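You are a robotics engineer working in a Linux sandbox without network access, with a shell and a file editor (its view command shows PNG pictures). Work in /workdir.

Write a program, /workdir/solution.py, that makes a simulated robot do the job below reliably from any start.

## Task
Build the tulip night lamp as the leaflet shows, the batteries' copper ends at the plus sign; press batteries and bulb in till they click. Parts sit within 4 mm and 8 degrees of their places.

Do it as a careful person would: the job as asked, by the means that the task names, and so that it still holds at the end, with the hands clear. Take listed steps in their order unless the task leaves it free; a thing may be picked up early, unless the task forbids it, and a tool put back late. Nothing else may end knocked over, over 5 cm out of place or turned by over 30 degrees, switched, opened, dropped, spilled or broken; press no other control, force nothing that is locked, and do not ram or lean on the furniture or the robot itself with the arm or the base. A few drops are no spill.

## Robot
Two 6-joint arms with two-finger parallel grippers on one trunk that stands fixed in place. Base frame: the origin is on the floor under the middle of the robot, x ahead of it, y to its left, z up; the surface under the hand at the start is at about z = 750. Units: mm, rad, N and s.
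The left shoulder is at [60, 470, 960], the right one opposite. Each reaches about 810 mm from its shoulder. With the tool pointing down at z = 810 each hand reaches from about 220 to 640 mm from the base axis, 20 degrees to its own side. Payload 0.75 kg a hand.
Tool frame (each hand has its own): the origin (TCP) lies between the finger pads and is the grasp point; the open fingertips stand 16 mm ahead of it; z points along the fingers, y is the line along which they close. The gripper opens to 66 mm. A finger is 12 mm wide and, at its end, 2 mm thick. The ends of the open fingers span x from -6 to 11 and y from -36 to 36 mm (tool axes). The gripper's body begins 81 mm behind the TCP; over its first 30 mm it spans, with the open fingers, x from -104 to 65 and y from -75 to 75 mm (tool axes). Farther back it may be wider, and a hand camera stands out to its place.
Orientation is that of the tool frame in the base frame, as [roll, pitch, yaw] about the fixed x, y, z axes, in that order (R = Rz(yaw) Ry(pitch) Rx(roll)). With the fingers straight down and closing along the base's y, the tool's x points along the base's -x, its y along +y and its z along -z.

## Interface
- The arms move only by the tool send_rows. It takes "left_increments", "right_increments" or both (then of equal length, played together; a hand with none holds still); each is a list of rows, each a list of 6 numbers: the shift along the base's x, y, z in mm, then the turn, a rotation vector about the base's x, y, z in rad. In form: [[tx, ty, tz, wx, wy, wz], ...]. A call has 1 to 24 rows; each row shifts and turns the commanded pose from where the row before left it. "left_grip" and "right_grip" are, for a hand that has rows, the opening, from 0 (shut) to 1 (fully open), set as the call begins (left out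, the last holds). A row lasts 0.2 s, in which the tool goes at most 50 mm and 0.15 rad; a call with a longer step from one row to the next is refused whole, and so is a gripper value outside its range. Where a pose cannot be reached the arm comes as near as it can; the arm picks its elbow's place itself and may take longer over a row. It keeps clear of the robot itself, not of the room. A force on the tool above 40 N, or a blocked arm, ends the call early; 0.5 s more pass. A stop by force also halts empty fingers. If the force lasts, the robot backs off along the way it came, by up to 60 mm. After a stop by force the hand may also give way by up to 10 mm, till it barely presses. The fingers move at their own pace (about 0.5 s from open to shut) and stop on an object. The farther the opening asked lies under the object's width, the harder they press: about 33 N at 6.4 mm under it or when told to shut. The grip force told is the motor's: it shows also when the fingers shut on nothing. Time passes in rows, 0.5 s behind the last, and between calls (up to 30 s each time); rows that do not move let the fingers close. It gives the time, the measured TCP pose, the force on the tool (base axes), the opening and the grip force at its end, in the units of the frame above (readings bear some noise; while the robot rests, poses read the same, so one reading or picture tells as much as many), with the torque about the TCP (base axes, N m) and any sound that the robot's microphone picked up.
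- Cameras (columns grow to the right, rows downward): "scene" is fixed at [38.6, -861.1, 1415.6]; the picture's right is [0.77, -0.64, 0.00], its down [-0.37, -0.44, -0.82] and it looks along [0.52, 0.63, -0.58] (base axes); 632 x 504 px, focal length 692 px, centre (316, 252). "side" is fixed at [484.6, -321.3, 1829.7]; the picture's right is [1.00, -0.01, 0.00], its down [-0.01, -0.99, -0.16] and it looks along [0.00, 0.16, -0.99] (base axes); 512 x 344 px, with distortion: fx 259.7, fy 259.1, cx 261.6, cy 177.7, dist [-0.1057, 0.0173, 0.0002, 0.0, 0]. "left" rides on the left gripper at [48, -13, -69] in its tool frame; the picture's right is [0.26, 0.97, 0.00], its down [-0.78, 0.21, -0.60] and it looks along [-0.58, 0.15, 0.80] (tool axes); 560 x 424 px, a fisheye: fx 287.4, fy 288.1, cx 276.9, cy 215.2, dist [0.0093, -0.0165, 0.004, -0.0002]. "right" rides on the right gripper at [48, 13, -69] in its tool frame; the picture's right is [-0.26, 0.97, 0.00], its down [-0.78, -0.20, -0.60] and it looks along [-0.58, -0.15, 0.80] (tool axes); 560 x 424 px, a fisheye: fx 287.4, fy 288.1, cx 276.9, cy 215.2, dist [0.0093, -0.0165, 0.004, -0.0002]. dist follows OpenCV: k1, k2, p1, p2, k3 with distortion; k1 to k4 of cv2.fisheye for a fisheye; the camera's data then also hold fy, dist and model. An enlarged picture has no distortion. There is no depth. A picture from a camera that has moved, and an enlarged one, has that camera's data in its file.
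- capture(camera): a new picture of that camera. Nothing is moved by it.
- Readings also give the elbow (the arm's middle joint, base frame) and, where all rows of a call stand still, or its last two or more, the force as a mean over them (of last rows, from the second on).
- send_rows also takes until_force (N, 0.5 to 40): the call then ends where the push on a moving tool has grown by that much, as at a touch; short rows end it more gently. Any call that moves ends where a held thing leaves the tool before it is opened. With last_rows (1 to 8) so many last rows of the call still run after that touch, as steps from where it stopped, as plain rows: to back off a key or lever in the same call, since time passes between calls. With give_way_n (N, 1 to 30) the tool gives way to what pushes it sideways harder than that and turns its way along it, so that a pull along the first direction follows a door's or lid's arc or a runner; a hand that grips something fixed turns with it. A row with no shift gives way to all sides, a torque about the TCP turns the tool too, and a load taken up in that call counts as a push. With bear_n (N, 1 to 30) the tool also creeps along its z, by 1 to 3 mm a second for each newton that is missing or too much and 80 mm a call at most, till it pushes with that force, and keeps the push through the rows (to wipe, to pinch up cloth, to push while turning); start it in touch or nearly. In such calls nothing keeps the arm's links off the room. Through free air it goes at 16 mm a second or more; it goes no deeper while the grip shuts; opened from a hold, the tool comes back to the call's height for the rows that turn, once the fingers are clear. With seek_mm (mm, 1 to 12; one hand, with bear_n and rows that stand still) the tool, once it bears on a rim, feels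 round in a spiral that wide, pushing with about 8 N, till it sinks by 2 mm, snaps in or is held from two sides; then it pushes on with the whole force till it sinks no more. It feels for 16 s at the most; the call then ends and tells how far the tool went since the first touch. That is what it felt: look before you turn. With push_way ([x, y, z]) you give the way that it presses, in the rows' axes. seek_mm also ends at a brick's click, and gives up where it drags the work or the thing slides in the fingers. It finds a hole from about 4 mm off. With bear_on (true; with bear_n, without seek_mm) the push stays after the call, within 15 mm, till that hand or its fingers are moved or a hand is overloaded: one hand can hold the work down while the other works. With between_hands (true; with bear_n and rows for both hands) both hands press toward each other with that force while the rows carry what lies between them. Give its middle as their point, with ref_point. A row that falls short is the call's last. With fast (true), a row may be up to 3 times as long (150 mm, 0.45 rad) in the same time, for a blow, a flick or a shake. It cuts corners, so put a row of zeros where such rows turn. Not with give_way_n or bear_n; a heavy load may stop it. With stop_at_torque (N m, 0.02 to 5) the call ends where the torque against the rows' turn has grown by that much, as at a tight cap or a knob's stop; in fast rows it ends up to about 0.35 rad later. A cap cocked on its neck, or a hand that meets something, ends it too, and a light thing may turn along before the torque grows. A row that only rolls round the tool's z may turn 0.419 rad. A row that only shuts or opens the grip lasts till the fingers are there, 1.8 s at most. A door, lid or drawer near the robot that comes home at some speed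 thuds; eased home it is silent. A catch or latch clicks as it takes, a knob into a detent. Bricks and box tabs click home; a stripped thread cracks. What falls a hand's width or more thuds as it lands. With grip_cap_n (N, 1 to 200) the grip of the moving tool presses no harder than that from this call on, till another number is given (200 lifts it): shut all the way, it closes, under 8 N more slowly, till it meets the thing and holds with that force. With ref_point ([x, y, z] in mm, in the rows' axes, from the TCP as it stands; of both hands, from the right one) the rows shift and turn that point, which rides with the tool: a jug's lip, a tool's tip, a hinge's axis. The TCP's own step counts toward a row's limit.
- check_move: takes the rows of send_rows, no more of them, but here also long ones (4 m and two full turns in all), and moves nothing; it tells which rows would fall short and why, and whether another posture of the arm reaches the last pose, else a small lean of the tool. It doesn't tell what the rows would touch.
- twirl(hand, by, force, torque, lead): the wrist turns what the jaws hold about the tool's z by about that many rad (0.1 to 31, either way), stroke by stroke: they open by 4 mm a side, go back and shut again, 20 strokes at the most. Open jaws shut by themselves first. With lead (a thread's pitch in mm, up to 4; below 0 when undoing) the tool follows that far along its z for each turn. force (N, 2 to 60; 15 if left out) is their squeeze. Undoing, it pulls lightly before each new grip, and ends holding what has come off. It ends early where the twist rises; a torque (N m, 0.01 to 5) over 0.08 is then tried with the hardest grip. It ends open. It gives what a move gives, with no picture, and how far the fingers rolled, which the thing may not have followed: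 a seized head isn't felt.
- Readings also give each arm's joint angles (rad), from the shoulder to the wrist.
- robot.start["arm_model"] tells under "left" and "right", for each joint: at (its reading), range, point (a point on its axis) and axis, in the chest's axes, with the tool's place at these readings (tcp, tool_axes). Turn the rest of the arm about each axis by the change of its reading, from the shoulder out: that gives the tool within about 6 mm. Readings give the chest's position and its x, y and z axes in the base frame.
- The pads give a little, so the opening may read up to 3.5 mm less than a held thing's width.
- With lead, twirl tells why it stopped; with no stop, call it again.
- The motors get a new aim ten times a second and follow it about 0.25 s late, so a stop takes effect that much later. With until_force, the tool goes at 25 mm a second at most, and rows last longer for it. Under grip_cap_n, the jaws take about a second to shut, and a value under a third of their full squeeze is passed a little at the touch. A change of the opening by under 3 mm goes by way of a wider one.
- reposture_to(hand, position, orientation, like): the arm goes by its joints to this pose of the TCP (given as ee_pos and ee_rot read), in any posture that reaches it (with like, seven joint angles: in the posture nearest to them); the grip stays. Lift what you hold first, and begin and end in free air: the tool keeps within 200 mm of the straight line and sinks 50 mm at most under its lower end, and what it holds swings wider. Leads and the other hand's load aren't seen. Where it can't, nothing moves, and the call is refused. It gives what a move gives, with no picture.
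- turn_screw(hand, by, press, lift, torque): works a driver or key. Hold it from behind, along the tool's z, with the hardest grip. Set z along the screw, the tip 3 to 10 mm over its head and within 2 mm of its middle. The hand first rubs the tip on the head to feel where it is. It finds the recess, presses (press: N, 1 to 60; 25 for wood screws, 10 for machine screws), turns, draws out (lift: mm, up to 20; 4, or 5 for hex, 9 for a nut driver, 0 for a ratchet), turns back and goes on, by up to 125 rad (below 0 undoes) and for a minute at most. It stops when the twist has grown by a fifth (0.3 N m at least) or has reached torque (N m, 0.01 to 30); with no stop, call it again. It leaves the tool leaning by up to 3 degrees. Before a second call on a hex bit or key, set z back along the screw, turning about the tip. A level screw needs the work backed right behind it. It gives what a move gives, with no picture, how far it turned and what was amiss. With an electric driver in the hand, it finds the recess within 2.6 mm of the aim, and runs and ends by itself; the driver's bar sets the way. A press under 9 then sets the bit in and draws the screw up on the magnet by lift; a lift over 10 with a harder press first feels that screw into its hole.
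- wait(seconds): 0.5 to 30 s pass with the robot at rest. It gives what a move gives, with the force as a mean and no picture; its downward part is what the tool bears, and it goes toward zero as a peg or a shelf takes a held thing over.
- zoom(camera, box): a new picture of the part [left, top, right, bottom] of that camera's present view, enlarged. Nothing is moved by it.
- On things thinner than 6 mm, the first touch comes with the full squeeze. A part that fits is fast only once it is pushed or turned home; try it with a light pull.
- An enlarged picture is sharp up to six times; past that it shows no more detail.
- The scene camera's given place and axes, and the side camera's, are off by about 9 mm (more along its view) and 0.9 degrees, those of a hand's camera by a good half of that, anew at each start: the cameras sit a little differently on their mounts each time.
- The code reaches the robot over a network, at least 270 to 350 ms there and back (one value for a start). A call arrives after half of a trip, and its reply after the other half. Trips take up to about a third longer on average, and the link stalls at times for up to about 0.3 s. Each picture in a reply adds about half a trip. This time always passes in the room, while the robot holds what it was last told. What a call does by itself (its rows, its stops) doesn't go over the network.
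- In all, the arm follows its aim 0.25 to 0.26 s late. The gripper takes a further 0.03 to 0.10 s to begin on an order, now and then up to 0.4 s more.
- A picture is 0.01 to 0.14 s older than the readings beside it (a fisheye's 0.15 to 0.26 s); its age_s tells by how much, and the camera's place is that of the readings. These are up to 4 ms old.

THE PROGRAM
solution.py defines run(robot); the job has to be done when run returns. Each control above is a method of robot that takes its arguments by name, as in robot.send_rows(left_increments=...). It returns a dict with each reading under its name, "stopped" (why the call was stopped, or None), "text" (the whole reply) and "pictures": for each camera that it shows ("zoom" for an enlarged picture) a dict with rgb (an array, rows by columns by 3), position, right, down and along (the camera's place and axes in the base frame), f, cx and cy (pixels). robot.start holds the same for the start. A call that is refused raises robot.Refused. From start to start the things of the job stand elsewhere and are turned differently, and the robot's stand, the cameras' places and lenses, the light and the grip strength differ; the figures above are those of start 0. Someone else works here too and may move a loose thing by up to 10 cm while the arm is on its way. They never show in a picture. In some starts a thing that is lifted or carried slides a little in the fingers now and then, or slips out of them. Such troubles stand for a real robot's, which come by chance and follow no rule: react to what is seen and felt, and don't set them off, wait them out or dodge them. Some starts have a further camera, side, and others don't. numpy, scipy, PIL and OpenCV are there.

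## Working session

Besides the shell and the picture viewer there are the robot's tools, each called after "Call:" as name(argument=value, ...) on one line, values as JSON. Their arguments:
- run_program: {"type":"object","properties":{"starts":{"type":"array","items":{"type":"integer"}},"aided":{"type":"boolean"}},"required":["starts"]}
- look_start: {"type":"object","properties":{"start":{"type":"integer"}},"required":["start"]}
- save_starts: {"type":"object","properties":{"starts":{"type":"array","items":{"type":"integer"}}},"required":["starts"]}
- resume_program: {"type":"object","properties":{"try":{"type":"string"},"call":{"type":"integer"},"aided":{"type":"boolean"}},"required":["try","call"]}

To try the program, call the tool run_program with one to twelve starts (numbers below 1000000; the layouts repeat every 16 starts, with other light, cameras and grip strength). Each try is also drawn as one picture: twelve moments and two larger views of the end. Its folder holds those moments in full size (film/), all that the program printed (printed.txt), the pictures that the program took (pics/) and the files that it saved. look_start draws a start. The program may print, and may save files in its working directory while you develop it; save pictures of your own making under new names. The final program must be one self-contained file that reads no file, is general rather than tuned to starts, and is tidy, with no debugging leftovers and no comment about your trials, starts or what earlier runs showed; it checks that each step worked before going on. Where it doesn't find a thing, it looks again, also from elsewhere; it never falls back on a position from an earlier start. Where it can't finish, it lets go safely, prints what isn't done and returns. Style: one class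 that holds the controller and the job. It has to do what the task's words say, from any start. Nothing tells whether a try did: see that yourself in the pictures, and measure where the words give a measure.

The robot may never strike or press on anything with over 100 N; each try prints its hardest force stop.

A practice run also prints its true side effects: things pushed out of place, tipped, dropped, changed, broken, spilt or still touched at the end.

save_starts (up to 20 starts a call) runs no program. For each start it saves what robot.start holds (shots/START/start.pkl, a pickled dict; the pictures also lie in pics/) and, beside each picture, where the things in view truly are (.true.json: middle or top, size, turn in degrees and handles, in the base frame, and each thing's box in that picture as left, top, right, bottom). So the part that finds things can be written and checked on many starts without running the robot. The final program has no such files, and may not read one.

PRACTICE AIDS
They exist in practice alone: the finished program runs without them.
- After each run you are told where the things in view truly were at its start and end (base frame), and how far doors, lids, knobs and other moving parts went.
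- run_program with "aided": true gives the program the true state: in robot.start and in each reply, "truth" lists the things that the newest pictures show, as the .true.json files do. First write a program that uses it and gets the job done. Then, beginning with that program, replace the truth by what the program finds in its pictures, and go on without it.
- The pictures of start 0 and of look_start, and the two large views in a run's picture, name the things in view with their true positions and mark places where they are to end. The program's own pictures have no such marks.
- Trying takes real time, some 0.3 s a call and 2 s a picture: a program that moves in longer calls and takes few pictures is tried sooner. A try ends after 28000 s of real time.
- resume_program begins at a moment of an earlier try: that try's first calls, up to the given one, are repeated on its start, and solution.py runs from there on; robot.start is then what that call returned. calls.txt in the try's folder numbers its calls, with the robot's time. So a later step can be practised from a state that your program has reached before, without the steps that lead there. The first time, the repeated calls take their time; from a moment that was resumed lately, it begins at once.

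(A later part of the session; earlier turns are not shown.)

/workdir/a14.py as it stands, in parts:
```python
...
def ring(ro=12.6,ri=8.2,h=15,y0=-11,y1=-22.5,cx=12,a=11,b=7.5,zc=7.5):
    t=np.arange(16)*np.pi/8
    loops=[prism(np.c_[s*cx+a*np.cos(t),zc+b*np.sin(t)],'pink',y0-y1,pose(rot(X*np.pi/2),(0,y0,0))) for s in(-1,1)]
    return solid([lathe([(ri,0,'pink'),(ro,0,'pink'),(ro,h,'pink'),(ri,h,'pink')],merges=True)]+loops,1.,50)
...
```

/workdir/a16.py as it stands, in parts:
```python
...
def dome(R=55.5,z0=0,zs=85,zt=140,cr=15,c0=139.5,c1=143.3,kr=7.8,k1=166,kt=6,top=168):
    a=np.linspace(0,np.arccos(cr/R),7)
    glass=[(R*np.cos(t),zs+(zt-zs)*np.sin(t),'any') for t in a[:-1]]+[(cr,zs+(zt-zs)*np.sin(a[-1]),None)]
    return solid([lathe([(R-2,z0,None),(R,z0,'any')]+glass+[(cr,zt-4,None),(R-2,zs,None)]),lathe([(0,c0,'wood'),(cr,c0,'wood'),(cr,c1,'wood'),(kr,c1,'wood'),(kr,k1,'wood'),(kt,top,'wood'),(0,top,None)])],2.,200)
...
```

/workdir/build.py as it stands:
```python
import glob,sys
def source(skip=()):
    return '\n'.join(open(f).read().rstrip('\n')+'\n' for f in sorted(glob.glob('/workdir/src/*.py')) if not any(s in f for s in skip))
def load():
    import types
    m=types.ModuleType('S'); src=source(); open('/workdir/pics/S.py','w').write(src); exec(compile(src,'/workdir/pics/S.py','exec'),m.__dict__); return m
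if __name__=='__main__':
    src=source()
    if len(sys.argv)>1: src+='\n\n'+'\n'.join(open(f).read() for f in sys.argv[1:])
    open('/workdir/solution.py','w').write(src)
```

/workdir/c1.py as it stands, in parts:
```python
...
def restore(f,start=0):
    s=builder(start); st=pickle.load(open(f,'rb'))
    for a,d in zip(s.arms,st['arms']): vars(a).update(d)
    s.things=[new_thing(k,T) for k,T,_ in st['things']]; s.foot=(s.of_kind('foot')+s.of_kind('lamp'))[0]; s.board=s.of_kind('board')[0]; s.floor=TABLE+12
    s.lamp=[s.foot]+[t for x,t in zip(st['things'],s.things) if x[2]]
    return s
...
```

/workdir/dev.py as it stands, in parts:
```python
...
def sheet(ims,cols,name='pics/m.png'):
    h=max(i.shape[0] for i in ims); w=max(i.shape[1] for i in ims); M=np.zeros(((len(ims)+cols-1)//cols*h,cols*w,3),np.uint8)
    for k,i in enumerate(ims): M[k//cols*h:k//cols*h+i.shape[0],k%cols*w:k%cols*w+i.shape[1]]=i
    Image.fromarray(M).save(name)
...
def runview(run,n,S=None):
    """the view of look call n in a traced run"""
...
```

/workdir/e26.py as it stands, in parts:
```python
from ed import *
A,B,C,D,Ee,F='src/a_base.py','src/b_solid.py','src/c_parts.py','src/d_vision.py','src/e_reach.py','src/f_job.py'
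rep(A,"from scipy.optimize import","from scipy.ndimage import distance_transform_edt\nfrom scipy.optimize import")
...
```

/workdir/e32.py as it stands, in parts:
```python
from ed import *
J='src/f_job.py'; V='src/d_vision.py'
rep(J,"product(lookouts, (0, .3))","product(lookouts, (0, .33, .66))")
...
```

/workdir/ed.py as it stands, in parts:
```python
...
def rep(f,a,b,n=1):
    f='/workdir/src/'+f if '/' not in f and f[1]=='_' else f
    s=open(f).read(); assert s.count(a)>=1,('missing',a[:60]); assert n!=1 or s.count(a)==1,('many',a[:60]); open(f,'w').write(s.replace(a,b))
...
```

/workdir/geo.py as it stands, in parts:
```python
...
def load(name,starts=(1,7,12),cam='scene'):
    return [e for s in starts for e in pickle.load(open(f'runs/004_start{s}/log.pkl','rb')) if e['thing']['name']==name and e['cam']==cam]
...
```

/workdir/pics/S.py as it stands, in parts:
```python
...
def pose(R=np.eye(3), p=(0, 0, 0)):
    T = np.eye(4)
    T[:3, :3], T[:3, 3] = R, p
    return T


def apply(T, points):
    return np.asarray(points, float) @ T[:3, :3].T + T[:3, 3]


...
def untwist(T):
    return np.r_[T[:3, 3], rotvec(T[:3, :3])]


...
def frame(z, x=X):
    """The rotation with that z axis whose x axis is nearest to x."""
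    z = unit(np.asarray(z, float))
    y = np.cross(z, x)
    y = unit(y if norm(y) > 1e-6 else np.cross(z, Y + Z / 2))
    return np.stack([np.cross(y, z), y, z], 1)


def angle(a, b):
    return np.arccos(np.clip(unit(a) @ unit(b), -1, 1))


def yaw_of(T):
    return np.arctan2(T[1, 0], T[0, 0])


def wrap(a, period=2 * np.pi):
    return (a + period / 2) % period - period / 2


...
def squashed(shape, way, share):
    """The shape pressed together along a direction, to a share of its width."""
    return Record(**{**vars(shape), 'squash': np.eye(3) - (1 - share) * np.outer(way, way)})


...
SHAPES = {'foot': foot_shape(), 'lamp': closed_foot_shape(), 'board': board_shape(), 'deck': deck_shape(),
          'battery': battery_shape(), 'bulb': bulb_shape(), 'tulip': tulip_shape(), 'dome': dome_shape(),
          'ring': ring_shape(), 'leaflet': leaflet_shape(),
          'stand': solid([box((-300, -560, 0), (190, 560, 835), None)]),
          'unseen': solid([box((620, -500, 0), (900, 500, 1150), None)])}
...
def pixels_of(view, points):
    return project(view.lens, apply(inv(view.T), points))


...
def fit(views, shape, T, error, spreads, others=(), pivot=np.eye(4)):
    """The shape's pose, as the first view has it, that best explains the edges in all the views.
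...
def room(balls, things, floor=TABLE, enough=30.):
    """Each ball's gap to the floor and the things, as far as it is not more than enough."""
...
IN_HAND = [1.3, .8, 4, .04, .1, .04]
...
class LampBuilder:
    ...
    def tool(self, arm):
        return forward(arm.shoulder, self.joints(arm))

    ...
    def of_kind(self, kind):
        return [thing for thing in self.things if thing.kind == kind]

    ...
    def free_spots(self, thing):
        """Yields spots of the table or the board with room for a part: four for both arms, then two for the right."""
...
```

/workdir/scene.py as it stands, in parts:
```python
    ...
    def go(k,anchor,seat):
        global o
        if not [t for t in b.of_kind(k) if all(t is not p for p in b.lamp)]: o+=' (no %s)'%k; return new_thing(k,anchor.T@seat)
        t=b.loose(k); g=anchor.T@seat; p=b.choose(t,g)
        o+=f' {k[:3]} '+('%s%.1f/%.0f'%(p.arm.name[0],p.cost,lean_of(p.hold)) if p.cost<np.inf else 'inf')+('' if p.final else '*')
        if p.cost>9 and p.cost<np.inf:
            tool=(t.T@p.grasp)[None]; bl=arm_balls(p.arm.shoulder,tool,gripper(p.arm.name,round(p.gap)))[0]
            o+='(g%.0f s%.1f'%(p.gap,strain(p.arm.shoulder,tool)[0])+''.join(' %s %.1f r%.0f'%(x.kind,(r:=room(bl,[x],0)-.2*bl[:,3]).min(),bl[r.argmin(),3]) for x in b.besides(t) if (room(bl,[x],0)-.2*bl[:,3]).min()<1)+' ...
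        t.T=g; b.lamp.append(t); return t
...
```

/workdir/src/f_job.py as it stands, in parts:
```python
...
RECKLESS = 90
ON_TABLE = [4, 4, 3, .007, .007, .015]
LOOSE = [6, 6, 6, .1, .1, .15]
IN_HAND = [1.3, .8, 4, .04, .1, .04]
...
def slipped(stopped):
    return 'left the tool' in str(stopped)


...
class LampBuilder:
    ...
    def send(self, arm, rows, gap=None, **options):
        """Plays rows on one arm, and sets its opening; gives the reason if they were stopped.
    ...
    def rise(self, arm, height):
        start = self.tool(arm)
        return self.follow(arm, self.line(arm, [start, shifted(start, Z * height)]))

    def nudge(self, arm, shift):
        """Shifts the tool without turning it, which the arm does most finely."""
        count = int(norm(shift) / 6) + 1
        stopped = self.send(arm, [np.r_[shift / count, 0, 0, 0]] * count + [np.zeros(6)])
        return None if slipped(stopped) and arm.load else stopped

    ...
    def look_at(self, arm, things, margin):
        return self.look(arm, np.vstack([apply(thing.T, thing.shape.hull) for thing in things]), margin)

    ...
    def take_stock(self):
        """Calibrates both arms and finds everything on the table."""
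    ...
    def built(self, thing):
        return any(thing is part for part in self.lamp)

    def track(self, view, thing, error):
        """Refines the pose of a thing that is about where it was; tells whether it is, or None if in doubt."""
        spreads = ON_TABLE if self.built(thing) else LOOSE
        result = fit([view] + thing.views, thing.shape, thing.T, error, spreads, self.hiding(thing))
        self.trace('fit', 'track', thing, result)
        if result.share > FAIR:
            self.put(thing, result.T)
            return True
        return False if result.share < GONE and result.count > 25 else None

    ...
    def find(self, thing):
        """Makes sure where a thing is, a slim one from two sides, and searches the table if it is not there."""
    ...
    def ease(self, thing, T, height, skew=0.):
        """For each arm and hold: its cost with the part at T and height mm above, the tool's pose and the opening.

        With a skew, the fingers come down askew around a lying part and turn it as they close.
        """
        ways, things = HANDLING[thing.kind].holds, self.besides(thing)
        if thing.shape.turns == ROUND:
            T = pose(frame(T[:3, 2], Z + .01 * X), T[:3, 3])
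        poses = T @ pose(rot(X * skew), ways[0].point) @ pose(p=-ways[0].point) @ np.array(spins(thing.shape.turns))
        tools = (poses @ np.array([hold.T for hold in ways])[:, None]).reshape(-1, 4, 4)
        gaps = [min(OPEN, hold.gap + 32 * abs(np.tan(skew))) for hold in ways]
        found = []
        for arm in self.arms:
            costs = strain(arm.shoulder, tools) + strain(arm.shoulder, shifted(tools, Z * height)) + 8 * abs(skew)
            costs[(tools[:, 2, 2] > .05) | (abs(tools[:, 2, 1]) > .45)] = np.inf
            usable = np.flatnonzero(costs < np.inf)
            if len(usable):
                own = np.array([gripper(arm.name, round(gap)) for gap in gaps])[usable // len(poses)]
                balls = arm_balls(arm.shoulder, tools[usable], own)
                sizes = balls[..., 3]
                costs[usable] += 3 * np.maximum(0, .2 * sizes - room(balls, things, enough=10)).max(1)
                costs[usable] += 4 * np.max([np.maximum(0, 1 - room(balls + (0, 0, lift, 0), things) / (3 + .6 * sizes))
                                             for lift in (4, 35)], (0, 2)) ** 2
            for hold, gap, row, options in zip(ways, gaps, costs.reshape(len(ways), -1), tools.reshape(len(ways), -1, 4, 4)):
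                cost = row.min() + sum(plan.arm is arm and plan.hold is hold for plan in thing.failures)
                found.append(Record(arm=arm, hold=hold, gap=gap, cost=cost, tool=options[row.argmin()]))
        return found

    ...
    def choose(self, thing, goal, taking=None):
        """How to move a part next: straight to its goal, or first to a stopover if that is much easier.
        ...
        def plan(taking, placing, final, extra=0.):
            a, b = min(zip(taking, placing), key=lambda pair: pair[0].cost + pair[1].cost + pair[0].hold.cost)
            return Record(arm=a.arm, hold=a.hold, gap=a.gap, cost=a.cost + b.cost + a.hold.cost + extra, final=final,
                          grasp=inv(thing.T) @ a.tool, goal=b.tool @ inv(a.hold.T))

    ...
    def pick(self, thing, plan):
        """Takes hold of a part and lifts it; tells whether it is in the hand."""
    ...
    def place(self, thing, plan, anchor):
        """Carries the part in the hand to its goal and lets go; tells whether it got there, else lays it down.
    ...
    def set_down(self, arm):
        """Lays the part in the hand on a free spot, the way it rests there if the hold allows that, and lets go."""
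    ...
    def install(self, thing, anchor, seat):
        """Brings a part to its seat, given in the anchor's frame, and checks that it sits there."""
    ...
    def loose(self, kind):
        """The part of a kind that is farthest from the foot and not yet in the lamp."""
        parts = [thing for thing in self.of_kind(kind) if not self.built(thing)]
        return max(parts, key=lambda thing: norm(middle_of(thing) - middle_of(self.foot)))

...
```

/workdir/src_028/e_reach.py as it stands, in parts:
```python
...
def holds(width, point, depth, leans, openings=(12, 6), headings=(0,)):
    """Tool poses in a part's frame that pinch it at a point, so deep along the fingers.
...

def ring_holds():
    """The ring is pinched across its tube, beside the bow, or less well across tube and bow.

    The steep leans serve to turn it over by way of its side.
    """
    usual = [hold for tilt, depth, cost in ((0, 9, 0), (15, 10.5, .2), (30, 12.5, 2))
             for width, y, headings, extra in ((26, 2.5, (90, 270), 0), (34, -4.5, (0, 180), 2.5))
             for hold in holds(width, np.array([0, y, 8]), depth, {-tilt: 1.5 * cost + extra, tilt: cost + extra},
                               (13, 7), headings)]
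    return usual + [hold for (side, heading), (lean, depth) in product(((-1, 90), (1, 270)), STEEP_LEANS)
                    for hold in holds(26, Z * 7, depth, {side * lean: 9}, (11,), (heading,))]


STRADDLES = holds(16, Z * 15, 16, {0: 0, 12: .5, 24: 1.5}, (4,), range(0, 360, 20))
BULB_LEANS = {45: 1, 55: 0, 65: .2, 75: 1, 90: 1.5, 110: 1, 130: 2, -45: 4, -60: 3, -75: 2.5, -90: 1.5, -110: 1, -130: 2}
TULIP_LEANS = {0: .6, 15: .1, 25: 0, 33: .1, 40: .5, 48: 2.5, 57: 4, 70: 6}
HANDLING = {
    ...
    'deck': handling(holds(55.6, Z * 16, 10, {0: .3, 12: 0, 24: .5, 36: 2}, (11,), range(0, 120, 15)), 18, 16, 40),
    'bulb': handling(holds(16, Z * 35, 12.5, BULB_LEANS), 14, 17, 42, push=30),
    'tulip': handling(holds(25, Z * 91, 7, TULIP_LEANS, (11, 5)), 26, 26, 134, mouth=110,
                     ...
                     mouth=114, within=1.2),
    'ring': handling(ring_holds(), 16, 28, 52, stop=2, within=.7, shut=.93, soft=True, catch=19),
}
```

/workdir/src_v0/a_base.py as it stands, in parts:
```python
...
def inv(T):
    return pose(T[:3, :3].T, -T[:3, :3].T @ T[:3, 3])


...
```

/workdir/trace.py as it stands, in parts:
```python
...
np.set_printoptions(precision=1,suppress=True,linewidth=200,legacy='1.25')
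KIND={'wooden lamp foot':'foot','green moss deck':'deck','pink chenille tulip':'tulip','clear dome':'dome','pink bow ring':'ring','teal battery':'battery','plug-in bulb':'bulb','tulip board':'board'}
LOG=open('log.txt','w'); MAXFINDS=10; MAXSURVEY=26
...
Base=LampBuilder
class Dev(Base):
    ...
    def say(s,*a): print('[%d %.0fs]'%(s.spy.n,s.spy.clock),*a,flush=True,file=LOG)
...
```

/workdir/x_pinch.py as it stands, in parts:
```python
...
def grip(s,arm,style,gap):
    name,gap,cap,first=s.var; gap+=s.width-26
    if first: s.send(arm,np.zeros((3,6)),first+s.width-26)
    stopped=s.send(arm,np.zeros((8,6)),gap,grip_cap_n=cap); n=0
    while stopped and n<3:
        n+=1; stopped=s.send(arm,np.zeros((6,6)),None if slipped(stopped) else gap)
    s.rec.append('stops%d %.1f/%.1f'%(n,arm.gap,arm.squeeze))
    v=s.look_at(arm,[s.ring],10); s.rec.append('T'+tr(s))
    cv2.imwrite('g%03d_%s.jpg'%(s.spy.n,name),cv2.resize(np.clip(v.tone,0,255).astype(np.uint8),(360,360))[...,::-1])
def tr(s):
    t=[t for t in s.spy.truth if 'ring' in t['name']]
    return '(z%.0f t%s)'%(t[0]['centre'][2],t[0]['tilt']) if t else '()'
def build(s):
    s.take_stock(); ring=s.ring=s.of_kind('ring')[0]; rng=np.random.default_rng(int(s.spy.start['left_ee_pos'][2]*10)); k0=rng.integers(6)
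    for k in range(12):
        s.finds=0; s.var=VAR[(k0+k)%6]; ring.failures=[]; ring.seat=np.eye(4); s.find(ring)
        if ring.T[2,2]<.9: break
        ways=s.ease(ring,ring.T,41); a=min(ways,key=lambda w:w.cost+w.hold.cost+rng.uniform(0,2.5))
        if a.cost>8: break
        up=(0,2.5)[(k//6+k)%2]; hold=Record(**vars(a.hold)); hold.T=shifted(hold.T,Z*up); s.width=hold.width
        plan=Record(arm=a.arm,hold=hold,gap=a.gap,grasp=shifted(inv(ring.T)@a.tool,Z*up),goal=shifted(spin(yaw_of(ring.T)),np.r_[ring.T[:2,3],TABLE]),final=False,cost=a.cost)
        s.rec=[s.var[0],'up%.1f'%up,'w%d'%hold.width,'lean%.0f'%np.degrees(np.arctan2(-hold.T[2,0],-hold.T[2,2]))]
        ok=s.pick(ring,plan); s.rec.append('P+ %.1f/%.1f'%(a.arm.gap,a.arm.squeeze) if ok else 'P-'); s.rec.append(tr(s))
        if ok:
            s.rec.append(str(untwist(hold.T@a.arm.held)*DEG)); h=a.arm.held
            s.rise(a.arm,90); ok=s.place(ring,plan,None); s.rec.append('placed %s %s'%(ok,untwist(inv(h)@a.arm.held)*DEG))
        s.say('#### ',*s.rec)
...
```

```bash
cd /workdir; cp -r src src_031; cat > e33.py <<'E'
from ed import *
rep('src/e_reach.py',"stop=2, within=.7, shut=.93, soft=True, catch=19)","stop=1, within=.7, squeeze=4, shut=.85, soft=True, catch=19)")
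rep('src/e_reach.py',"((0, 9, 0), (15, 10.5, .2), (30, 12.5, 2))","((0, 10.5, 0), (15, 12, .2), (30, 14, 2))")
E
python3 e33.py; cat ed.py; grep -n "def runview" -A22 dev.py; cat src/d_vision.py | sed -n 1,310p
```

```text
import re
def rep(f,a,b,n=1):
    f='/workdir/src/'+f if '/' not in f and f[1]=='_' else f
    s=open(f).read(); assert s.count(a)>=1,('missing',a[:60]); assert n!=1 or s.count(a)==1,('many',a[:60]); open(f,'w').write(s.replace(a,b))
def fn(f,name,new):
    """replace a def (any indent) by new text ('' deletes)"""
    f='/workdir/src/'+f if '/' not in f and f[1]=='_' else f
    L=open(f).read().split('\n'); i=[k for k,l in enumerate(L) if re.match(r'\s*def %s\('%name,l)]; assert len(i)==1,(name,i); i=i[0]
    ind=len(L[i])-len(L[i].lstrip()); j=i+1
    while j<len(L) and (not L[j].strip() or len(L[j])-len(L[j].lstrip())>ind): j+=1
    if new.strip():
        while not L[j-1].strip(): j-=1
        L[i:j]=new.strip('\n').split('\n')
    else: L[i:j]=[]
    open(f,'w').write('\n'.join(L))
90:def runview(run,n,S=None):
91-    """the view of look call n in a traced run"""
92-    V=pickle.load(open(f'runs/{run}/views.pkl','rb')); i=[k for k,v in enumerate(V) if v['n']==n][0]; r=V[i]
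93-    f=[f for f in sorted(glob.glob(f'runs/{run}/pics/*.png')) if '/000_' not in f][i-len(V)]; p=loadpic(f); p0=loadpic(sorted(glob.glob(f'runs/*_start{run.split("start")[1]}/pics/000_{r["hand"]}.png'))[-1])
94-    v=Record(lens=lens_of(p),T=r['T'],tints={},tone=cv2.GaussianBlur(p['rgb']*colour_gains(p0['rgb']),(0,0),.6),rec=r,arm=sys.intern(r['hand']),q=r['q'],rgb=p['rgb'],whole='model' in p)
95-    tool=forward(SHOULDERS[r['hand']]+r['error'][12:],r['q']+r['error'][:6]); v.tool=tool
96-    m=finger_mask(lens_of(p0),inv(tool)@v.T,r['gap'],p0['rgb'].shape[:2])
97-    if not v.whole:
98-        grid=np.stack(np.meshgrid(np.arange(560),np.arange(560)),-1); m=sample(m,project(lens_of(p0),rays_of(v,grid)@v.T[:3,:3]))
99-    v.mask=m; return v

# ---------------------------------------------------------------- pictures


def ramp(x, zero, one):
    return np.clip((x - zero) / (one - zero), 0, 1)


def band(x, a, b, c, d):
    return ramp(x, a, b) * ramp(x, d, c)


COLOURS = {
    'wood': lambda h, s, v: band(h, 14, 22, 42, 52) * ramp(s, .22, .36) * ramp(v, .08, .16),
    'pale': lambda h, s, v: band(h, 8, 18, 44, 56) * ramp(s, .07, .17) * ramp(v, .08, .16),
    'knob': lambda h, s, v: band(h, 14, 22, 40, 48) * ramp(s, .26, .55) * ramp(v, .12, .25),
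    'black': lambda h, s, v: ramp(s + v, .8, .58),
    'red': lambda h, s, v: band(h, -20, -10, 8, 16) * ramp(s, .45, .6) * ramp(v, .12, .2),
    'green': lambda h, s, v: band(h, 75, 90, 130, 145) * ramp(s, .2, .32) * ramp(v, .05, .1),
    'stem': lambda h, s, v: band(h, 112, 128, 165, 178) * ramp(s, .2, .35) * ramp(v, .04, .09),
    'hole': lambda h, s, v: 1 - v,
    'teal': lambda h, s, v: band(h, 162, 174, 198, 210) * ramp(s, .22, .38) * ramp(v, .06, .12),
    'copper': lambda h, s, v: band(h, 0, 8, 23, 29) * ramp(s, .42, .58) * ramp(v, .12, .22),
    'pink': lambda h, s, v: band(h, -48, -38, -14, -4) * ramp(s, .18, .3) * ramp(v, .1, .2),
    'gold': lambda h, s, v: band(h, 28, 36, 62, 75) * ramp(s, .22, .4) * ramp(v, .12, .22),
    'cream': lambda h, s, v: band(h, 36, 43, 65, 85) * band(s, .05, .12, .4, .55) * ramp(v, .25, .42),
    'white': lambda h, s, v: ramp(s, .2, .1) * ramp(v, .25, .42),
    'glass': lambda h, s, v: np.sqrt(v * (1 - s)),
    'any': lambda h, s, v: .6 + 0 * v,
}


def member(colour, rgb):
    """How well each pixel fits a colour's name, from 0 to 1."""
    h, s, v = cv2.split(cv2.cvtColor(rgb.astype(np.float32) / 255, cv2.COLOR_RGB2HSV))
    return COLOURS[colour](np.where(h > 270, h - 360, h), s, v).astype(np.float32)


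def colour_gains(rgb):
    """The gains that take the cast out of a camera's greys."""
    pixels = cv2.GaussianBlur(rgb.astype(np.float32), (0, 0), 2).reshape(-1, 3)
    greys = pixels[(np.ptp(pixels, axis=1) < .2 * pixels.max(1)) & (pixels.max(1) > 25)]
    return np.median(greys.mean(1, keepdims=True) / greys, 0) * np.float32([1, 1.01, .99])


def tint(view, colour, blur):
    """Where a view shows a colour, blurred by so many pixels."""
    key = colour, round(max(.6, blur), 1)
    if key not in view.tints:
        view.tints[key] = cv2.GaussianBlur(member(colour, view.tone) * (1 - view.mask), (0, 0), key[1])
    return view.tints[key]


def lens_of(picture):
    return Record(f=np.array([picture['f'], picture.get('fy', picture['f'])]),
                  centre=np.array([picture['cx'], picture['cy']]),
                  k=np.array(picture['dist']) if picture.get('model') == 'fisheye' else None)


def camera_of(picture):
    u, _, vt = np.linalg.svd(np.array([picture[axis] for axis in ('right', 'down', 'along')]).T)
    return pose(u @ vt, picture['position'])


def bend(k, t):
    return t * (1 + t ** 2 * (k[0] + t ** 2 * (k[1] + t ** 2 * (k[2] + t ** 2 * k[3]))))


def project(lens, points):
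    """Pixels of points given in the camera's axes."""
    flat, depth = points[..., :2], points[..., 2:]
    if lens.k is None:
        return flat / np.maximum(depth, 1e-3) * lens.f + lens.centre
    r = norm(flat, axis=-1, keepdims=True) + 1e-9
    return flat / r * bend(lens.k, np.arctan2(r, depth)) * lens.f + lens.centre


def pixels_of(view, points):
    return project(view.lens, apply(inv(view.T), points))


def rays_of(view, pixels):
    """Directions of sight, in the base frame."""
    flat = (np.asarray(pixels, float) - view.lens.centre) / view.lens.f
    r = norm(flat, axis=-1, keepdims=True) + 1e-9
    t = np.arctan(r) if view.lens.k is None else r - (bend(view.lens.k, r) - r)
    return np.concatenate([flat / r * np.sin(t), np.cos(t)], -1) @ view.T[:3, :3].T


def sample(image, pixels, outside=None):
    at = np.asarray(pixels, np.float32)
    border = dict(borderMode=cv2.BORDER_REPLICATE) if outside is None else dict(borderValue=outside)
    return cv2.remap(image, at[..., 0], at[..., 1], cv2.INTER_LINEAR, **border)


def covered(view, pixels):
    """Whether pixels lie outside the picture or behind the fingers."""
    return sample(view.mask, pixels, 1.) > .3


# ---------------------------------------------------------------- fitting a shape to pictures

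FINEST = .7
SHEEN = 1.8
FEWEST = 10
ALIKE = 8
LEANING = [8, 8, 8, .2, .2, .2]


def find_edges(view, shape, T, reach, others):
    """For each point of the shape's outline, the likeliest edge within reach pixels across it."""
    seen = inv(view.T) @ T
    points, tangents, ways, colours = outline(shape, inv(seen)[:3, 3], [(s, inv(T) @ P) for s, P in others])
    pixels = project(view.lens, apply(seen, points))
    keep = ~covered(view, pixels[None])[0] if len(points) else np.zeros(0, bool)
    if keep.sum() < 8:
        return None
    points, tangents, ways, colours, pixels = (a[keep] for a in (points, tangents, ways, colours, pixels))
    across = unit(project(view.lens, apply(seen, points + .05 * tangents)) - pixels)[:, ::-1] * (1, -1)
    across *= np.sign(((project(view.lens, apply(seen, points + .05 * ways)) - pixels) * across).sum(1))[:, None]
    sheen = int(2 * SHEEN / view.grain)
    offsets = np.arange(-int(2 * reach) - 7 - sheen, int(2 * reach) + 8) / 2
    tone = sample(view.tone, pixels[:, None] + across[:, None] * offsets[None, :, None])
    fits = np.zeros(tone.shape[:2], np.float32)
    for colour in set(colours):
        fits[colours == colour] = member(colour, tone[colours == colour])
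    inside = np.maximum(fits, .45 * np.maximum.accumulate(fits, 1))
    tone, fits, inside, offsets = tone[:, sheen:], fits[:, sheen:], inside[:, sheen:], offsets[sheen:]
    slope = norm(tone[:, 7:-3] - tone[:, 3:-7], axis=2)
    worth = (slope / (slope + 12) * inside[:, :-10] * (1 - .7 * fits[:, 10:]))[:, 1:-1]
    worth *= (slope[:, 1:-1] >= slope[:, :-2]) & (slope[:, 1:-1] > slope[:, 2:])
    offsets = offsets[6:-6]
    best, row = np.argmax(worth * np.exp(-.7 * (offsets / reach) ** 2), 1), np.arange(len(points))
    a, b, c = (slope[row, best + i] for i in range(3))
    offset = offsets[best] + np.clip(.25 * (a - c) / np.minimum(a - 2 * b + c, -1e-6), -.25, .25)
    return Record(points=points, across=across, colours=colours, worth=worth[row, best],
                  targets=pixels + across * offset[:, None])


def misfit(view, edges, T):
    """The edges' distances from the outline, and how these change with the shape's pose."""
    seen = inv(view.T) @ T
    pixels = project(view.lens, apply(seen, edges.points))
    moved = project(view.lens, apply(seen, edges.points + .01 * np.eye(3)[:, None]))
    G = ((moved - pixels) * edges.across).sum(2).T / .01
    return ((edges.targets - pixels) * edges.across).sum(1), np.hstack([G, np.cross(edges.points, G)])


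def coarser(view, point, grain):
    """The view with pixels no finer than grain mm at the point; its own grain is told."""
    own = norm(point - view.T[:3, 3]) / view.lens.f[0]
    k = min(1., own / grain)
    tone, mask = (cv2.resize(image, None, fx=k, fy=k, interpolation=cv2.INTER_AREA)
                  for image in (view.tone, view.mask))
    lens = Record(f=view.lens.f * k, centre=(view.lens.centre + .5) * k - .5, k=view.lens.k)
    return Record(lens=lens, T=view.T, tone=tone, mask=mask, tints={}, grain=own / k)


def fit(views, shape, T, error, spreads, others=(), pivot=np.eye(4)):
    """The shape's pose, as the first view has it, that best explains the edges in all the views.

    It is drawn toward the pose T, which is up to error mm off and is trusted to the six spreads along and about
    the axes of a pivot in its own frame. Each further camera may be a little off, and each view may swell or
    shrink the outline.
    """
    plays = [1e-3] + [1. if view.arm is views[0].arm else 3. for view in views[1:]]
    spreads = np.concatenate([spreads] + [[play, play, play, .5, .5] for play in plays])
    start, own = T, np.zeros((len(views), 5))
    trust = block_diag(pivot[:3, :3].T, pivot[:3, :3].T, np.eye(own.size))
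    trust[:3, 3:6] = np.cross(pivot[:3, 3], pivot[:3, :3].T)
    trust /= spreads[:, None]
    for reach in [error, *np.geomspace(error, FINEST, 2 + int(1.6 * np.log(error / FINEST))), FINEST]:
        scaled = [coarser(view, apply(T, shape.middle), reach / 4) for view in views]
        found = [find_edges(view, shape, shifted(T, slip), max(2.5, (reach + shape.fuzz) / view.grain), others)
                 for view, slip in zip(scaled, own[:, :3])]
        for width in (2.5, 1.5, 1.):
            off = inv(start) @ T
            rates = [trust @ block_diag(off[:3, :3], off[:3, :3], np.eye(own.size))]
            misses = [-np.r_[untwist(inv(pivot) @ off @ pivot), own.ravel()] / spreads]
            for i, (view, edges) in enumerate(zip(scaled, found)):
                if edges is None:
                    continue
                r, J = misfit(view, edges, shifted(T, own[i, :3]))
                fuzzy = (edges.colours == 'pink') & (shape.fuzz > 0)
                blur = np.hypot(1, fuzzy * shape.fuzz / view.grain)
                edges.good = (abs(r) < np.maximum(1.3 * blur, .45 / view.grain)) & (edges.worth > .07)
                swell = np.c_[~fuzzy, fuzzy] * blur[:, None]
                r -= swell @ own[i, 3:]
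                weight = np.sqrt(np.minimum(3 * edges.worth, 1) / ALIKE) / (1 + (r / width / blur) ** 2) / blur
                rate = np.c_[J, np.kron(np.eye(len(views))[i], np.c_[J[:, :3] @ T[:3, :3].T, swell])]
                rates.append(rate * weight[:, None])
                misses.append(r * weight)
            rates = np.vstack(rates)
            doubt = inv(rates.T @ rates)
            step = doubt @ rates.T @ np.concatenate(misses)
            T, own = T @ twist(step[:6]), own + step[6:].reshape(-1, 5)
    good, colours = (found[0].good, found[0].colours) if found[0] else np.zeros((2, 0))
    hits, counts = np.array([(good[colours == c].sum(), (colours == c).sum()) for c in set(colours)] or [(0, 0)]).T
    weakest = ((hits + FEWEST) / (counts + FEWEST)).min()
    return Record(T=T, view=views[0], share=hits.sum() / (len(good) + FEWEST) * min(1, .55 + weakest), weakest=weakest,
                  even=np.mean(hits / (counts + FEWEST)), count=len(good), doubt=doubt[:6, :6], edges=found, slips=own[:, :3], scaled=scaled)


def likeness(view, shape, poses, width):
    """How well the shape's colours fill its outline, for many poses that look much alike."""
    seen = inv(view.T) @ np.asarray(poses)
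    points, _, ways, colours = outline(shape, inv(seen[len(seen) // 2])[:3, 3])
    pick = slice(None, None, max(1, len(points) // 120))
    points, ways, colours = points[pick], ways[pick], colours[pick]
    total = np.zeros(len(seen))
    for colour, sign in product(set(colours) - {'any'}, (1, -1)):
        at = (points - sign * width * ways)[colours == colour]
        pixels = project(view.lens, np.einsum('kij,nj->kni', seen[:, :3, :3], at) + seen[:, None, :3, 3])
        total += sign * sample(tint(view, colour, width / 2 / view.grain), pixels, 0.).sum(1)
    return total / max(1, len(points))


def search(view, shape, starts, error, count=1, turn=0.):
    """The few poses at which the shape's colours match best, each within error mm and a turn of one of the starts."""
    middle = apply(starts[0], shape.middle)
    steps, scaled, found = np.linspace(-error, error, 11), coarser(view, middle, error / 16), []
    shifts = np.array(list(product(steps, steps, steps[2::3]))) @ frame(middle - view.T[:3, 3]).T
    for T in starts:
        poses = np.tile(T, (len(shifts), 1, 1))
        poses[:, :3, 3] += shifts
        scores = likeness(scaled, shape, poses, min(error / 4, 2.5 * shape.step))
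        found.append((scores.max(), poses[scores.argmax()]))
    best = [T for _, T in sorted(found, key=lambda item: -item[0])[:count]]
    if error < 9:
        return best
    turns = {-2 * turn / 3, 0, 2 * turn / 3}
    return [search(view, shape, [swung(T, apply(T, shape.middle), Z * a) for a in turns], error / 3, 1, turn / 3)[0]
            for T in best]


def turn_to_marks(view, shape, T):
    """The pose turned about its axis if that clearly brings the shape's marks onto their colours."""
    poses = T @ np.array(spins(shape.headings, 2 * np.pi / shape.turns))
    scaled, total = coarser(view, T[:3, 3], .5), 0
    for colour, points in shape.marks:
        pixels = pixels_of(scaled, np.array([apply(P, points) for P in poses]))
        total += sample(tint(scaled, colour, 1.5 / scaled.grain), pixels, 0.).sum(1)
    total[0] += .1 + .25 * np.ptp(total)
    return poses[np.argmax(total)]


def onto_stem_end(view, T, pinch, others):
    """A held tulip's pose, swung about the pinch till its tip is where the view shows the stem to end."""
    eye, heights = view.T[:3, 3], np.arange(-60, 36, .5)
    line, across = apply(T, heights[:, None] * Z), unit(np.cross(T[:3, 2], eye - pinch))
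    pixels = pixels_of(view, np.array([line + across * side for side in (-3.2, -.4, 0, .4, 3.2)]))
    tone, unseen = sample(view.tone, pixels), covered(view, pixels).any(0)
    middle = tone[1:4].mean(0, keepdims=True)
    contrast = norm(tone[[0, 4]] - middle, axis=2).min(0)
    end = np.argmin(np.cumsum(member('stem', middle)[0] * contrast / (contrast + 8) * ~unseen - .2))
    best = min((swung(T, pinch, across * a) for a in np.arange(-120, 121) * .003),
               key=lambda P: angle(P[:3, 3] - eye, line[end] - eye))
    sight = spread(best[:3, 3], eye, 3)[1:]
    hidden = any(distance(part, apply(inv(P), sight)).min() < 1.5 for shape, P in others for part in opaque(shape))
    return T if hidden or heights[end] > 33 or unseen[max(0, end - 3)] and heights[end] > 0 else best


def patches(view, colour, radius, level):
    """Places at a level where the view shows a patch of that colour and about that size, best first."""
    cell = max(2.5, radius / 8)
    xs, ys = np.arange(170, 700, cell), np.arange(-330, 330, cell) + view.T[1, 3]
    grid = np.stack(np.broadcast_arrays(xs[:, None], ys[None], level), -1)
    image = sample(tint(view, colour, .6), pixels_of(view, grid), 0.)
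    inside, around = (cv2.GaussianBlur(image, (0, 0), k * radius / cell) for k in (.6, 1.5))
    score = inside - around
    peaks = np.argwhere((score > .04) & (score == cv2.dilate(score, np.ones((int(2 * radius / cell),) * 2))))
    return [grid[i, j] for i, j in sorted(peaks, key=lambda peak: -score[tuple(peak)])]


def tipped(shape, T):
    """The pose tipped about the shape's telling patch, in the ways in which it may lean on something."""
    if shape.turns != ROUND:
        turns = [turn[:3, 0] * by for by, count in ((.33, 6), (.66, 10)) for turn in spins(count)]
    else:
        turns = [np.cross(T[:3, 2], Z) * by for by in (-.75, -.38, .38, .75)]
    return [swung(T, apply(T, shape.sign[2]), by) for by in turns]


def recognise(view, shape, starts, error, others, spreads, may_lean=False):
    """The best fit of a shape from any of the starts, which differ in heading; its marks then set the heading.

    A loose part that fits badly is also tried as if it leant on something, unless it is round and stands.
    """
    turn, reach = np.pi / len(starts) * (len(starts) > 1), 3 + shape.radius / 20
    found = search(view, shape, starts, error, 3, turn)
    results = [fit([view], shape, T, reach, spreads, others) for T in found]
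    stands = shape.turns == ROUND and abs(starts[0][2, 2]) > .7
    if may_lean and not stands and max(result.share for result in results) < .78:
        leaning = [P for T in (starts if shape.turns == ROUND else found) for P in tipped(shape, T)]
        results += [fit([view], shape, T, 1.3 * reach, LEANING, others)
                    for T in search(view, shape, leaning, error, 4, turn)]
    best = max(results, key=lambda result: result.share + .04 * any(result is r for r in results[:len(found)]))
    return fit([view], shape, turn_to_marks(view, shape, best.T), 2, spreads, others) if shape.marks else best


def unexplained(view, point, colour, others):
    """Whether none of the others is in front of a point, and none of that colour behind it."""
    eye = view.T[:3, 3]
    line = np.linspace(eye, point + (point - eye) * (point[2] - TABLE) / (eye[2] - point[2]), 200)
    for shape, T in others:
        alike = shape.sign and shape.sign[0] == colour.replace('knob', 'wood')
        points = apply(inv(T), line if alike else line[line[:, 2] >= point[2] + 15])
        if any(distance(part, points).min(initial=9) < (6 if alike else 1) for part in opaque(shape)):
            return False
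    return True
```

```bash
cd /workdir; cat > c3.py <<'E'
from dev import *
R=[]
for d in sorted(glob.glob('runs/032_*')):
    V=pickle.load(open(d+'/views.pkl','rb'))
    c=0
    for k,r in enumerate(V):
        if r['held'] and 22<r['gap']<24 and not V[k-1]['held']:
            c+=1
            if c>5: break
            v=runview(d[5:],r['n']); T=v.tool@r['held'][0][1]; held=r['held'][0][1]; sh=SHAPES['ring']
            t=[t for t in r['truth'] if 'ring' in t['name']][0]
            pivot = pose(frame(held[2, :3] - T[2, :3], held[0, :3]), np.array([0,2.5,8]))
            o=[]
            for s in (squashed(sh,held[1,:3],r['gap']/26),sh):
                f=fit([v],s,T,4,IN_HAND,[],pivot); f=fit([v],s,f.T,4,IN_HAND,[],pivot)
                o+=[f.share,np.degrees(angle(f.T[:3,2],Z))-t['tilt'],np.degrees(wrap(yaw_of(f.T)-np.radians(t['yaw']),2*np.pi)),*untwist(inv(T)@f.T)[:3]]
            R.append(o)
R=np.array(R); print(len(R)); print(np.median(R,0)); print(R.std(0))
E
python3 c3.py
```

```text
60
[ 0.85  0.91  0.2   0.08 -0.02  0.07  0.64  1.08  0.22  0.09  0.03 -0.36]
[0.16 1.81 5.82 0.31 1.06 1.18 0.14 1.83 6.46 0.39 0.95 1.56]
```

```bash
cd /workdir; cat > c4.py <<'E'
from dev import *
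ims=[]
for n in (463,471,475,478):
    v=runview('031_start122',n); im=(255*(np.clip(v.tone,0,255)/255)**.8).astype(np.uint8).copy()
    B=[T for k,T in v.rec['things'] if k=='board'][0]
    for p in SHAPES['board'].pieces[1:]:
        for z in (0,p.height):
            uv=pixels_of(v,apply(B@p.T,np.c_[p.corners,np.full(len(p.corners),z)])); cv2.polylines(im,[uv.round().astype(np.int32)],True,(0,255,255),1)
    ims.append(im)
sheet(ims,2,'/tmp/m.png')
E
python3 c4.py
```

```text
(no output)
```

View /tmp/m.png

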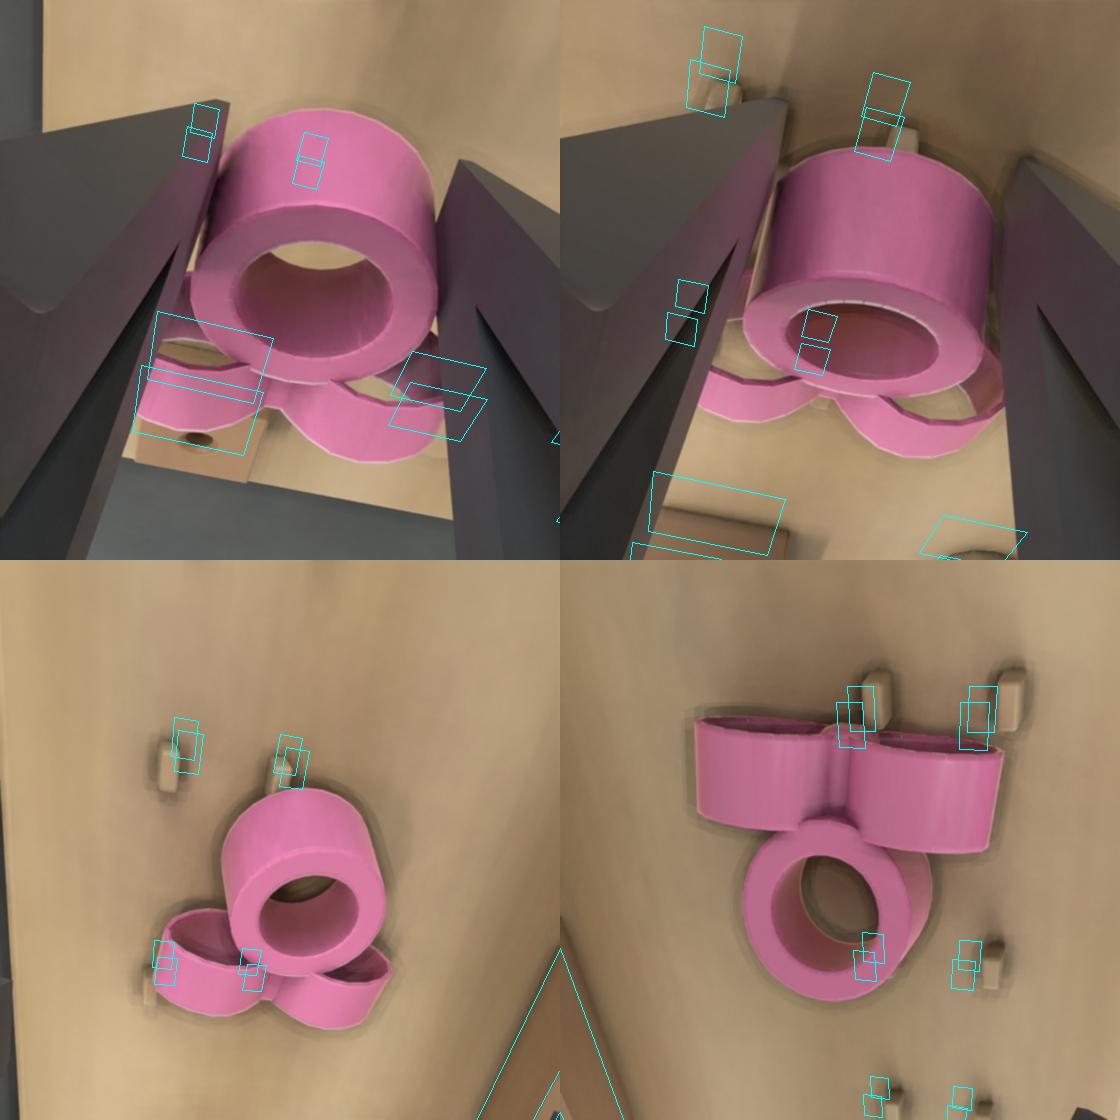

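```bash
cd /workdir; cat src/b_solid.py | sed -n 1,70p; cat > c5.py <<'E'
from c1 import *
b=restore('runs/031_start122/state_424.pkl'); t=b.of_kind('ring')[0]
print(list(b.free_spots(t)))
p=apply(b.board.T,np.array([-17,-41,11.])); print(p,room(np.r_[p,0],[b.board],0,3))
print(b.board.shape.pieces[5])
E
python3 c5.py
```

```text
# ---------------------------------------------------------------- solids and their outlines

CELLS = 5


def piece(kind, outline, T, height=0., merges=False):
    """A polygon [(a, b, colour of the side that follows)], anticlockwise, turned or drawn along z."""
    corners = np.array([p[:2] for p in outline], float)
    low, high = corners.min(0) - 1, corners.max(0) + 1
    filled = np.zeros((((high - low) * CELLS).astype(int) + 1)[::-1], np.uint8)
    cv2.fillPoly(filled, [np.round((corners - low) * CELLS * 16).astype(np.int32)], 1, shift=4)
    if kind == 'lathe':
        centre, radius = Z * (low[1] + high[1]) / 2, np.hypot(high[0], (high[1] - low[1]) / 2)
        filled[:, :CELLS] = filled[:, CELLS:CELLS + 1] * (low[0] == -1)
    else:
        centre, radius = np.r_[low + high, height] / 2, norm(np.r_[high - low, height]) / 2
    outer, inner = (cv2.distanceTransform(image, cv2.DIST_L2, 5) for image in (1 - filled, filled))
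    sides = np.roll(corners, -1, 0) - corners
    return Record(kind=kind, corners=corners, colours=[p[2] for p in outline], T=T, back=inv(T), height=height,
                  merges=merges, grid=(outer - inner + filled) / CELLS, low=low, centre=apply(T, centre),
                  radius=radius, lengths=norm(sides, axis=1), along=unit(sides),
                  normals=unit(sides)[:, ::-1] * (1, -1))


def lathe(profile, T=np.eye(4), merges=False):
    return piece('lathe', profile, T, merges=merges)


def prism(outline, colour, height, T=np.eye(4), merges=True):
    return piece('prism', [(a, b, colour) for a, b in outline], T, height, merges)


def box(low, high, colour, merges=True):
    (x0, y0, z0), (x1, y1, z1) = np.minimum(low, high), np.maximum(low, high)
    return prism([(x0, y0), (x1, y0), (x1, y1), (x0, y1)], colour, z1 - z0, pose(p=Z * z0), merges)


def distance(part, points):
    """How far points lie outside a piece; inside it, the figure is negative."""
    x, y, z = np.moveaxis(apply(part.back, points), -1, 0)
    a, b = (np.hypot(x, y), z) if part.kind == 'lathe' else (x, y)
    a, b = (a - part.low[0]) * CELLS, (b - part.low[1]) * CELLS
    i, j = np.clip(a, 0, part.grid.shape[1] - 1), np.clip(b, 0, part.grid.shape[0] - 1)
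    d = part.grid[(j + .5).astype(int), (i + .5).astype(int)]
    beyond = np.hypot(a - i, b - j) / CELLS
    d = np.where(beyond > 0, np.hypot(d, beyond), d)
    if part.kind == 'lathe':
        return d
    over = abs(z - part.height / 2) - part.height / 2
    return np.where((d > 0) & (over > 0), np.hypot(d, over), np.maximum(d, over))


def pierced(part, points, rays, steps, among):
    """Which of the rays from the points enter a piece."""
    hit = among & (norm(np.cross(part.centre - points, rays), axis=1) < part.radius)
    hit[hit] = (distance(part, points[hit, None] + rays[hit, None] * steps[:, None]) < -.09).any(1)
    return hit


def spread(a, b, step):
    n = max(1, int(round(norm(b - a) / step)))
    return a + (b - a) * ((np.arange(n) + .5) / n)[:, None]


def turned(v, a):
    return np.stack([v[..., 0] * np.cos(a), v[..., 0] * np.sin(a), v[..., 1] + 0 * a], -1)


def lathe_edges(part, eye, step):
[array([393.9,  -3. , 758. ]), array([393.9,  57. , 758. ]), array([555.9,   3. , 750. ]), array([381.9, 159. , 750. ]), array([ 381.9, -291. ,  750. ]), array([ 381.9, -231. ,  750. ])]
[393.17  10.34 756.  ] -2.0
namespace(kind='prism', corners=array([[-94., -61.],
       [-88., -61.],
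       [-88., -57.],
       [-94., -57.]]), colours=[None, None, None, None], T=array([[1., 0., 0., 0.],
       [0., 1., 0., 0.],
       [0., 0., 1., 8.],
       [0., 0., 0., 1.]]), back=array([[ 1.,  0.,  0.,  0.],
       [ 0.,  1.,  0.,  0.],
       [ 0.,  0.,  1., -8.],
       [ 0.,  0.,  0.,  1.]]), height=6, merges=True, grid=array([[1.4 , 1.28, 1.16, ..., 1.16, 1.28, 1.4 ],
       [1.28, 1.12, 1.  , ..., 1.  , 1.12, 1.28],
       [1.16, 1.  , 0.84, ..., 0.84, 1.  , 1.16],
       ...,
       [1.16, 1.  , 0.84, ..., 0.84, 1.  , 1.16],
       [1.28, 1.12, 1.  , ..., 1.  , 1.12, 1.28],
       [1.4 , 1.28, 1.16, ..., 1.16, 1.28, 1.4 ]], dtype=float32), low=array([-95., -62.]), centre=array([-91., -59.,  11.]), radius=5.830951894845301, lengths=array([6., 4., 6., 4.]), along=array([[ 1.,  0.],
       [ 0.,  1.],
       [-1.,  0.],
       [ 0., -1.]]), normals=array([[ 0., -1.],
       [ 1., -0.],
       [ 0.,  1.],
       [-1., -0.]]))
```

```bash
cd /workdir; cat > e34.py <<'E'
from ed import *
rep('f_job.py',"ON_TABLE = [4, 4, 3, .007, .007, .015]\n","FLAT = [3, 3, .1, .001, .001, .01]\nON_TABLE = [4, 4, 3, .007, .007, .015]\n")
rep('f_job.py',"spreads = ON_TABLE if self.built(thing) else LOOSE","spreads = ON_TABLE if self.built(thing) else FLAT if thing is self.board else LOOSE")
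rep('f_job.py',"""                cost = row.min() + sum(plan.arm is arm and plan.hold is hold for plan in thing.failures)
""","""                cost = row.min() + sum(1 + plan.cost / 5 for plan in thing.failures
                                       if plan.arm is arm and np.array_equal(plan.hold.T, hold.T))
""")
rep('e_reach.py',"""def ring_holds():""",'''def bulb_holds():
    """The bulb is pinched by its glass; in a tight spot by the very fingertips, at a finely chosen lean."""
    usual = {45: 1, 55: 0, 65: .2, 75: 1, 90: 1.5, 110: 1, 130: 2, -45: 4, -60: 3, -75: 2.5, -90: 1.5, -110: 1, -130: 2}
    fine = {side * lean: 4 for side in (-1, 1) for lean in range(78, 123, 4)}
    return holds(16, Z * 35, 12.5, usual) + holds(16, Z * 36, 13.7, fine, (7,))


def ring_holds():''')
rep('e_reach.py',"BULB_LEANS = {45: 1, 55: 0, 65: .2, 75: 1, 90: 1.5, 110: 1, 130: 2, -45: 4, -60: 3, -75: 2.5, -90: 1.5, -110: 1, -130: 2}\n","")
rep('e_reach.py',"holds(16, Z * 35, 12.5, BULB_LEANS)","bulb_holds()")
E
python3 e34.py; python3 scene.py 8 4 9 5
cat > x_thread.py <<'E'
VAR=[('A',24.2,4),('B',22.,4),('C',23.,2.5)]
def grip(s,arm,style,gap):
    if not style.catch: return Base.grip(s,arm,style,gap)
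    name,g,cap=s.var; gap=gap/style.shut+g-26
    stopped=s.send(arm,np.zeros((8,6)),gap,grip_cap_n=cap); n=0
    while stopped and n<3:
        n+=1; stopped=s.send(arm,np.zeros((6,6)),None if slipped(stopped) else gap)
def tr(s,k='ring'):
    t=[t for t in s.spy.truth if k in t['name']]
    return '(z%.0f t%s)'%(t[0]['centre'][2],t[0]['tilt']) if t else '()'
oldtrace=Dev.trace
def trace(s,tag,*a):
    oldtrace(s,tag,*a)
    if hasattr(s,'rec'):
        if tag=='stage': s.rec.append('st%d h%.1f t%.0f'%(a[0],a[1][2],norm(a[2])))
        if tag=='sunk': s.rec.append('sunk%.1f F%.0f'%(a[0],s.arms[0].push))
        if tag=='seated': s.rec.append('s%.1f/%.0f'%a[1:3]+tr(s))
def let_go(s,arm,thing,gap):
    if not getattr(s,'keep',0): return Base.let_go(s,arm,thing,gap)
    s.keep=0
    for k in range(4): s.nudge(arm,Z*8)
    s.look_at(arm,[thing],10); s.rec.append('up'+tr(s)+tr(s,'clear dome')); s.rise(arm,30); s.look_at(arm,[thing],30); s.rec.append(tr(s,'clear dome'))
def build(s):
    s.take_stock(); deck,dome,ring=(s.loose(k) for k in ('deck','dome','ring')); k0=int(s.spy.start['left_ee_pos'][2]*10)%3
    s.install(deck,s.foot,pose(p=Z*30)); s.foot.kind,s.foot.shape='lamp',SHAPES['lamp']; s.install(dome,s.foot,pose(p=Z*34.7))
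    dome.T=pose(frame(dome.T[:3,2],s.foot.T[:3,0]),dome.T[:3,3]); seat=pose(p=Z*143)
    for k in range(3):
        s.finds=0; s.var=VAR[(k0+k)%3]; ring.failures=[]; ring.seat=dome.T@seat
        for _ in range(3):
            s.find(ring); p=s.choose(ring,dome.T@seat); s.trace('plan',ring,p); s.rec=[]
            ok=s.pick(ring,p)
            if not ok: s.say('####',s.var[0],'P-')
            elif p.final: break
            else: s.place(ring,p,None)
        else: return
        for j in range(3):
            if not p.arm.load: break
            s.rec=[s.var[0],'%.1f/%.1f'%(p.arm.gap,p.arm.squeeze)]; s.keep=not(k==2 and j==2); p.goal=dome.T@seat
            s.place(ring,p,dome); s.say('####',*s.rec)
        s.keep=0
        if p.arm.load: s.set_down(p.arm)
Dev.build=build; Dev.grip=grip; Dev.trace=trace; Dev.let_go=let_go
E
python3 build.py trace.py x_thread.py; python3 -c "import solution"
```

```text
8: bat l17.6/-90*(g20 s0.0 board -0.5 r1) bat r0.4/90 dec r0.2/12 bul r18.3/-102*(g23 s3.9) tul r4.9/48 tul r0.4/33 tul r0.0/25 dom r0.0/22 rin r3.0/30 4s
4: bat l6.3/-90* bat l6.2/-90* dec r0.3/-0 bul l10.5/75(g28 s0.0 board -1.1 r1) tul l1.1/40 tul r0.4/33 tul r0.3/25 dom r0.1/22 rin r0.6/-0 7s
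9: bat l5.2/-75* bat r0.9/-90 dec r0.1/12 bul r6.4/90 tul l3.7/40 tul r0.5/33 tul r0.1/15 dom r0.0/22 rin r0.7/-0 6s
5: bat l4.8/-75* bat r0.5/-90 dec r0.2/12 bul l8.1/-90* tul r0.9/40 tul r0.1/25 tul r0.2/25 dom r0.0/22 rin r0.6/-0 4s
```

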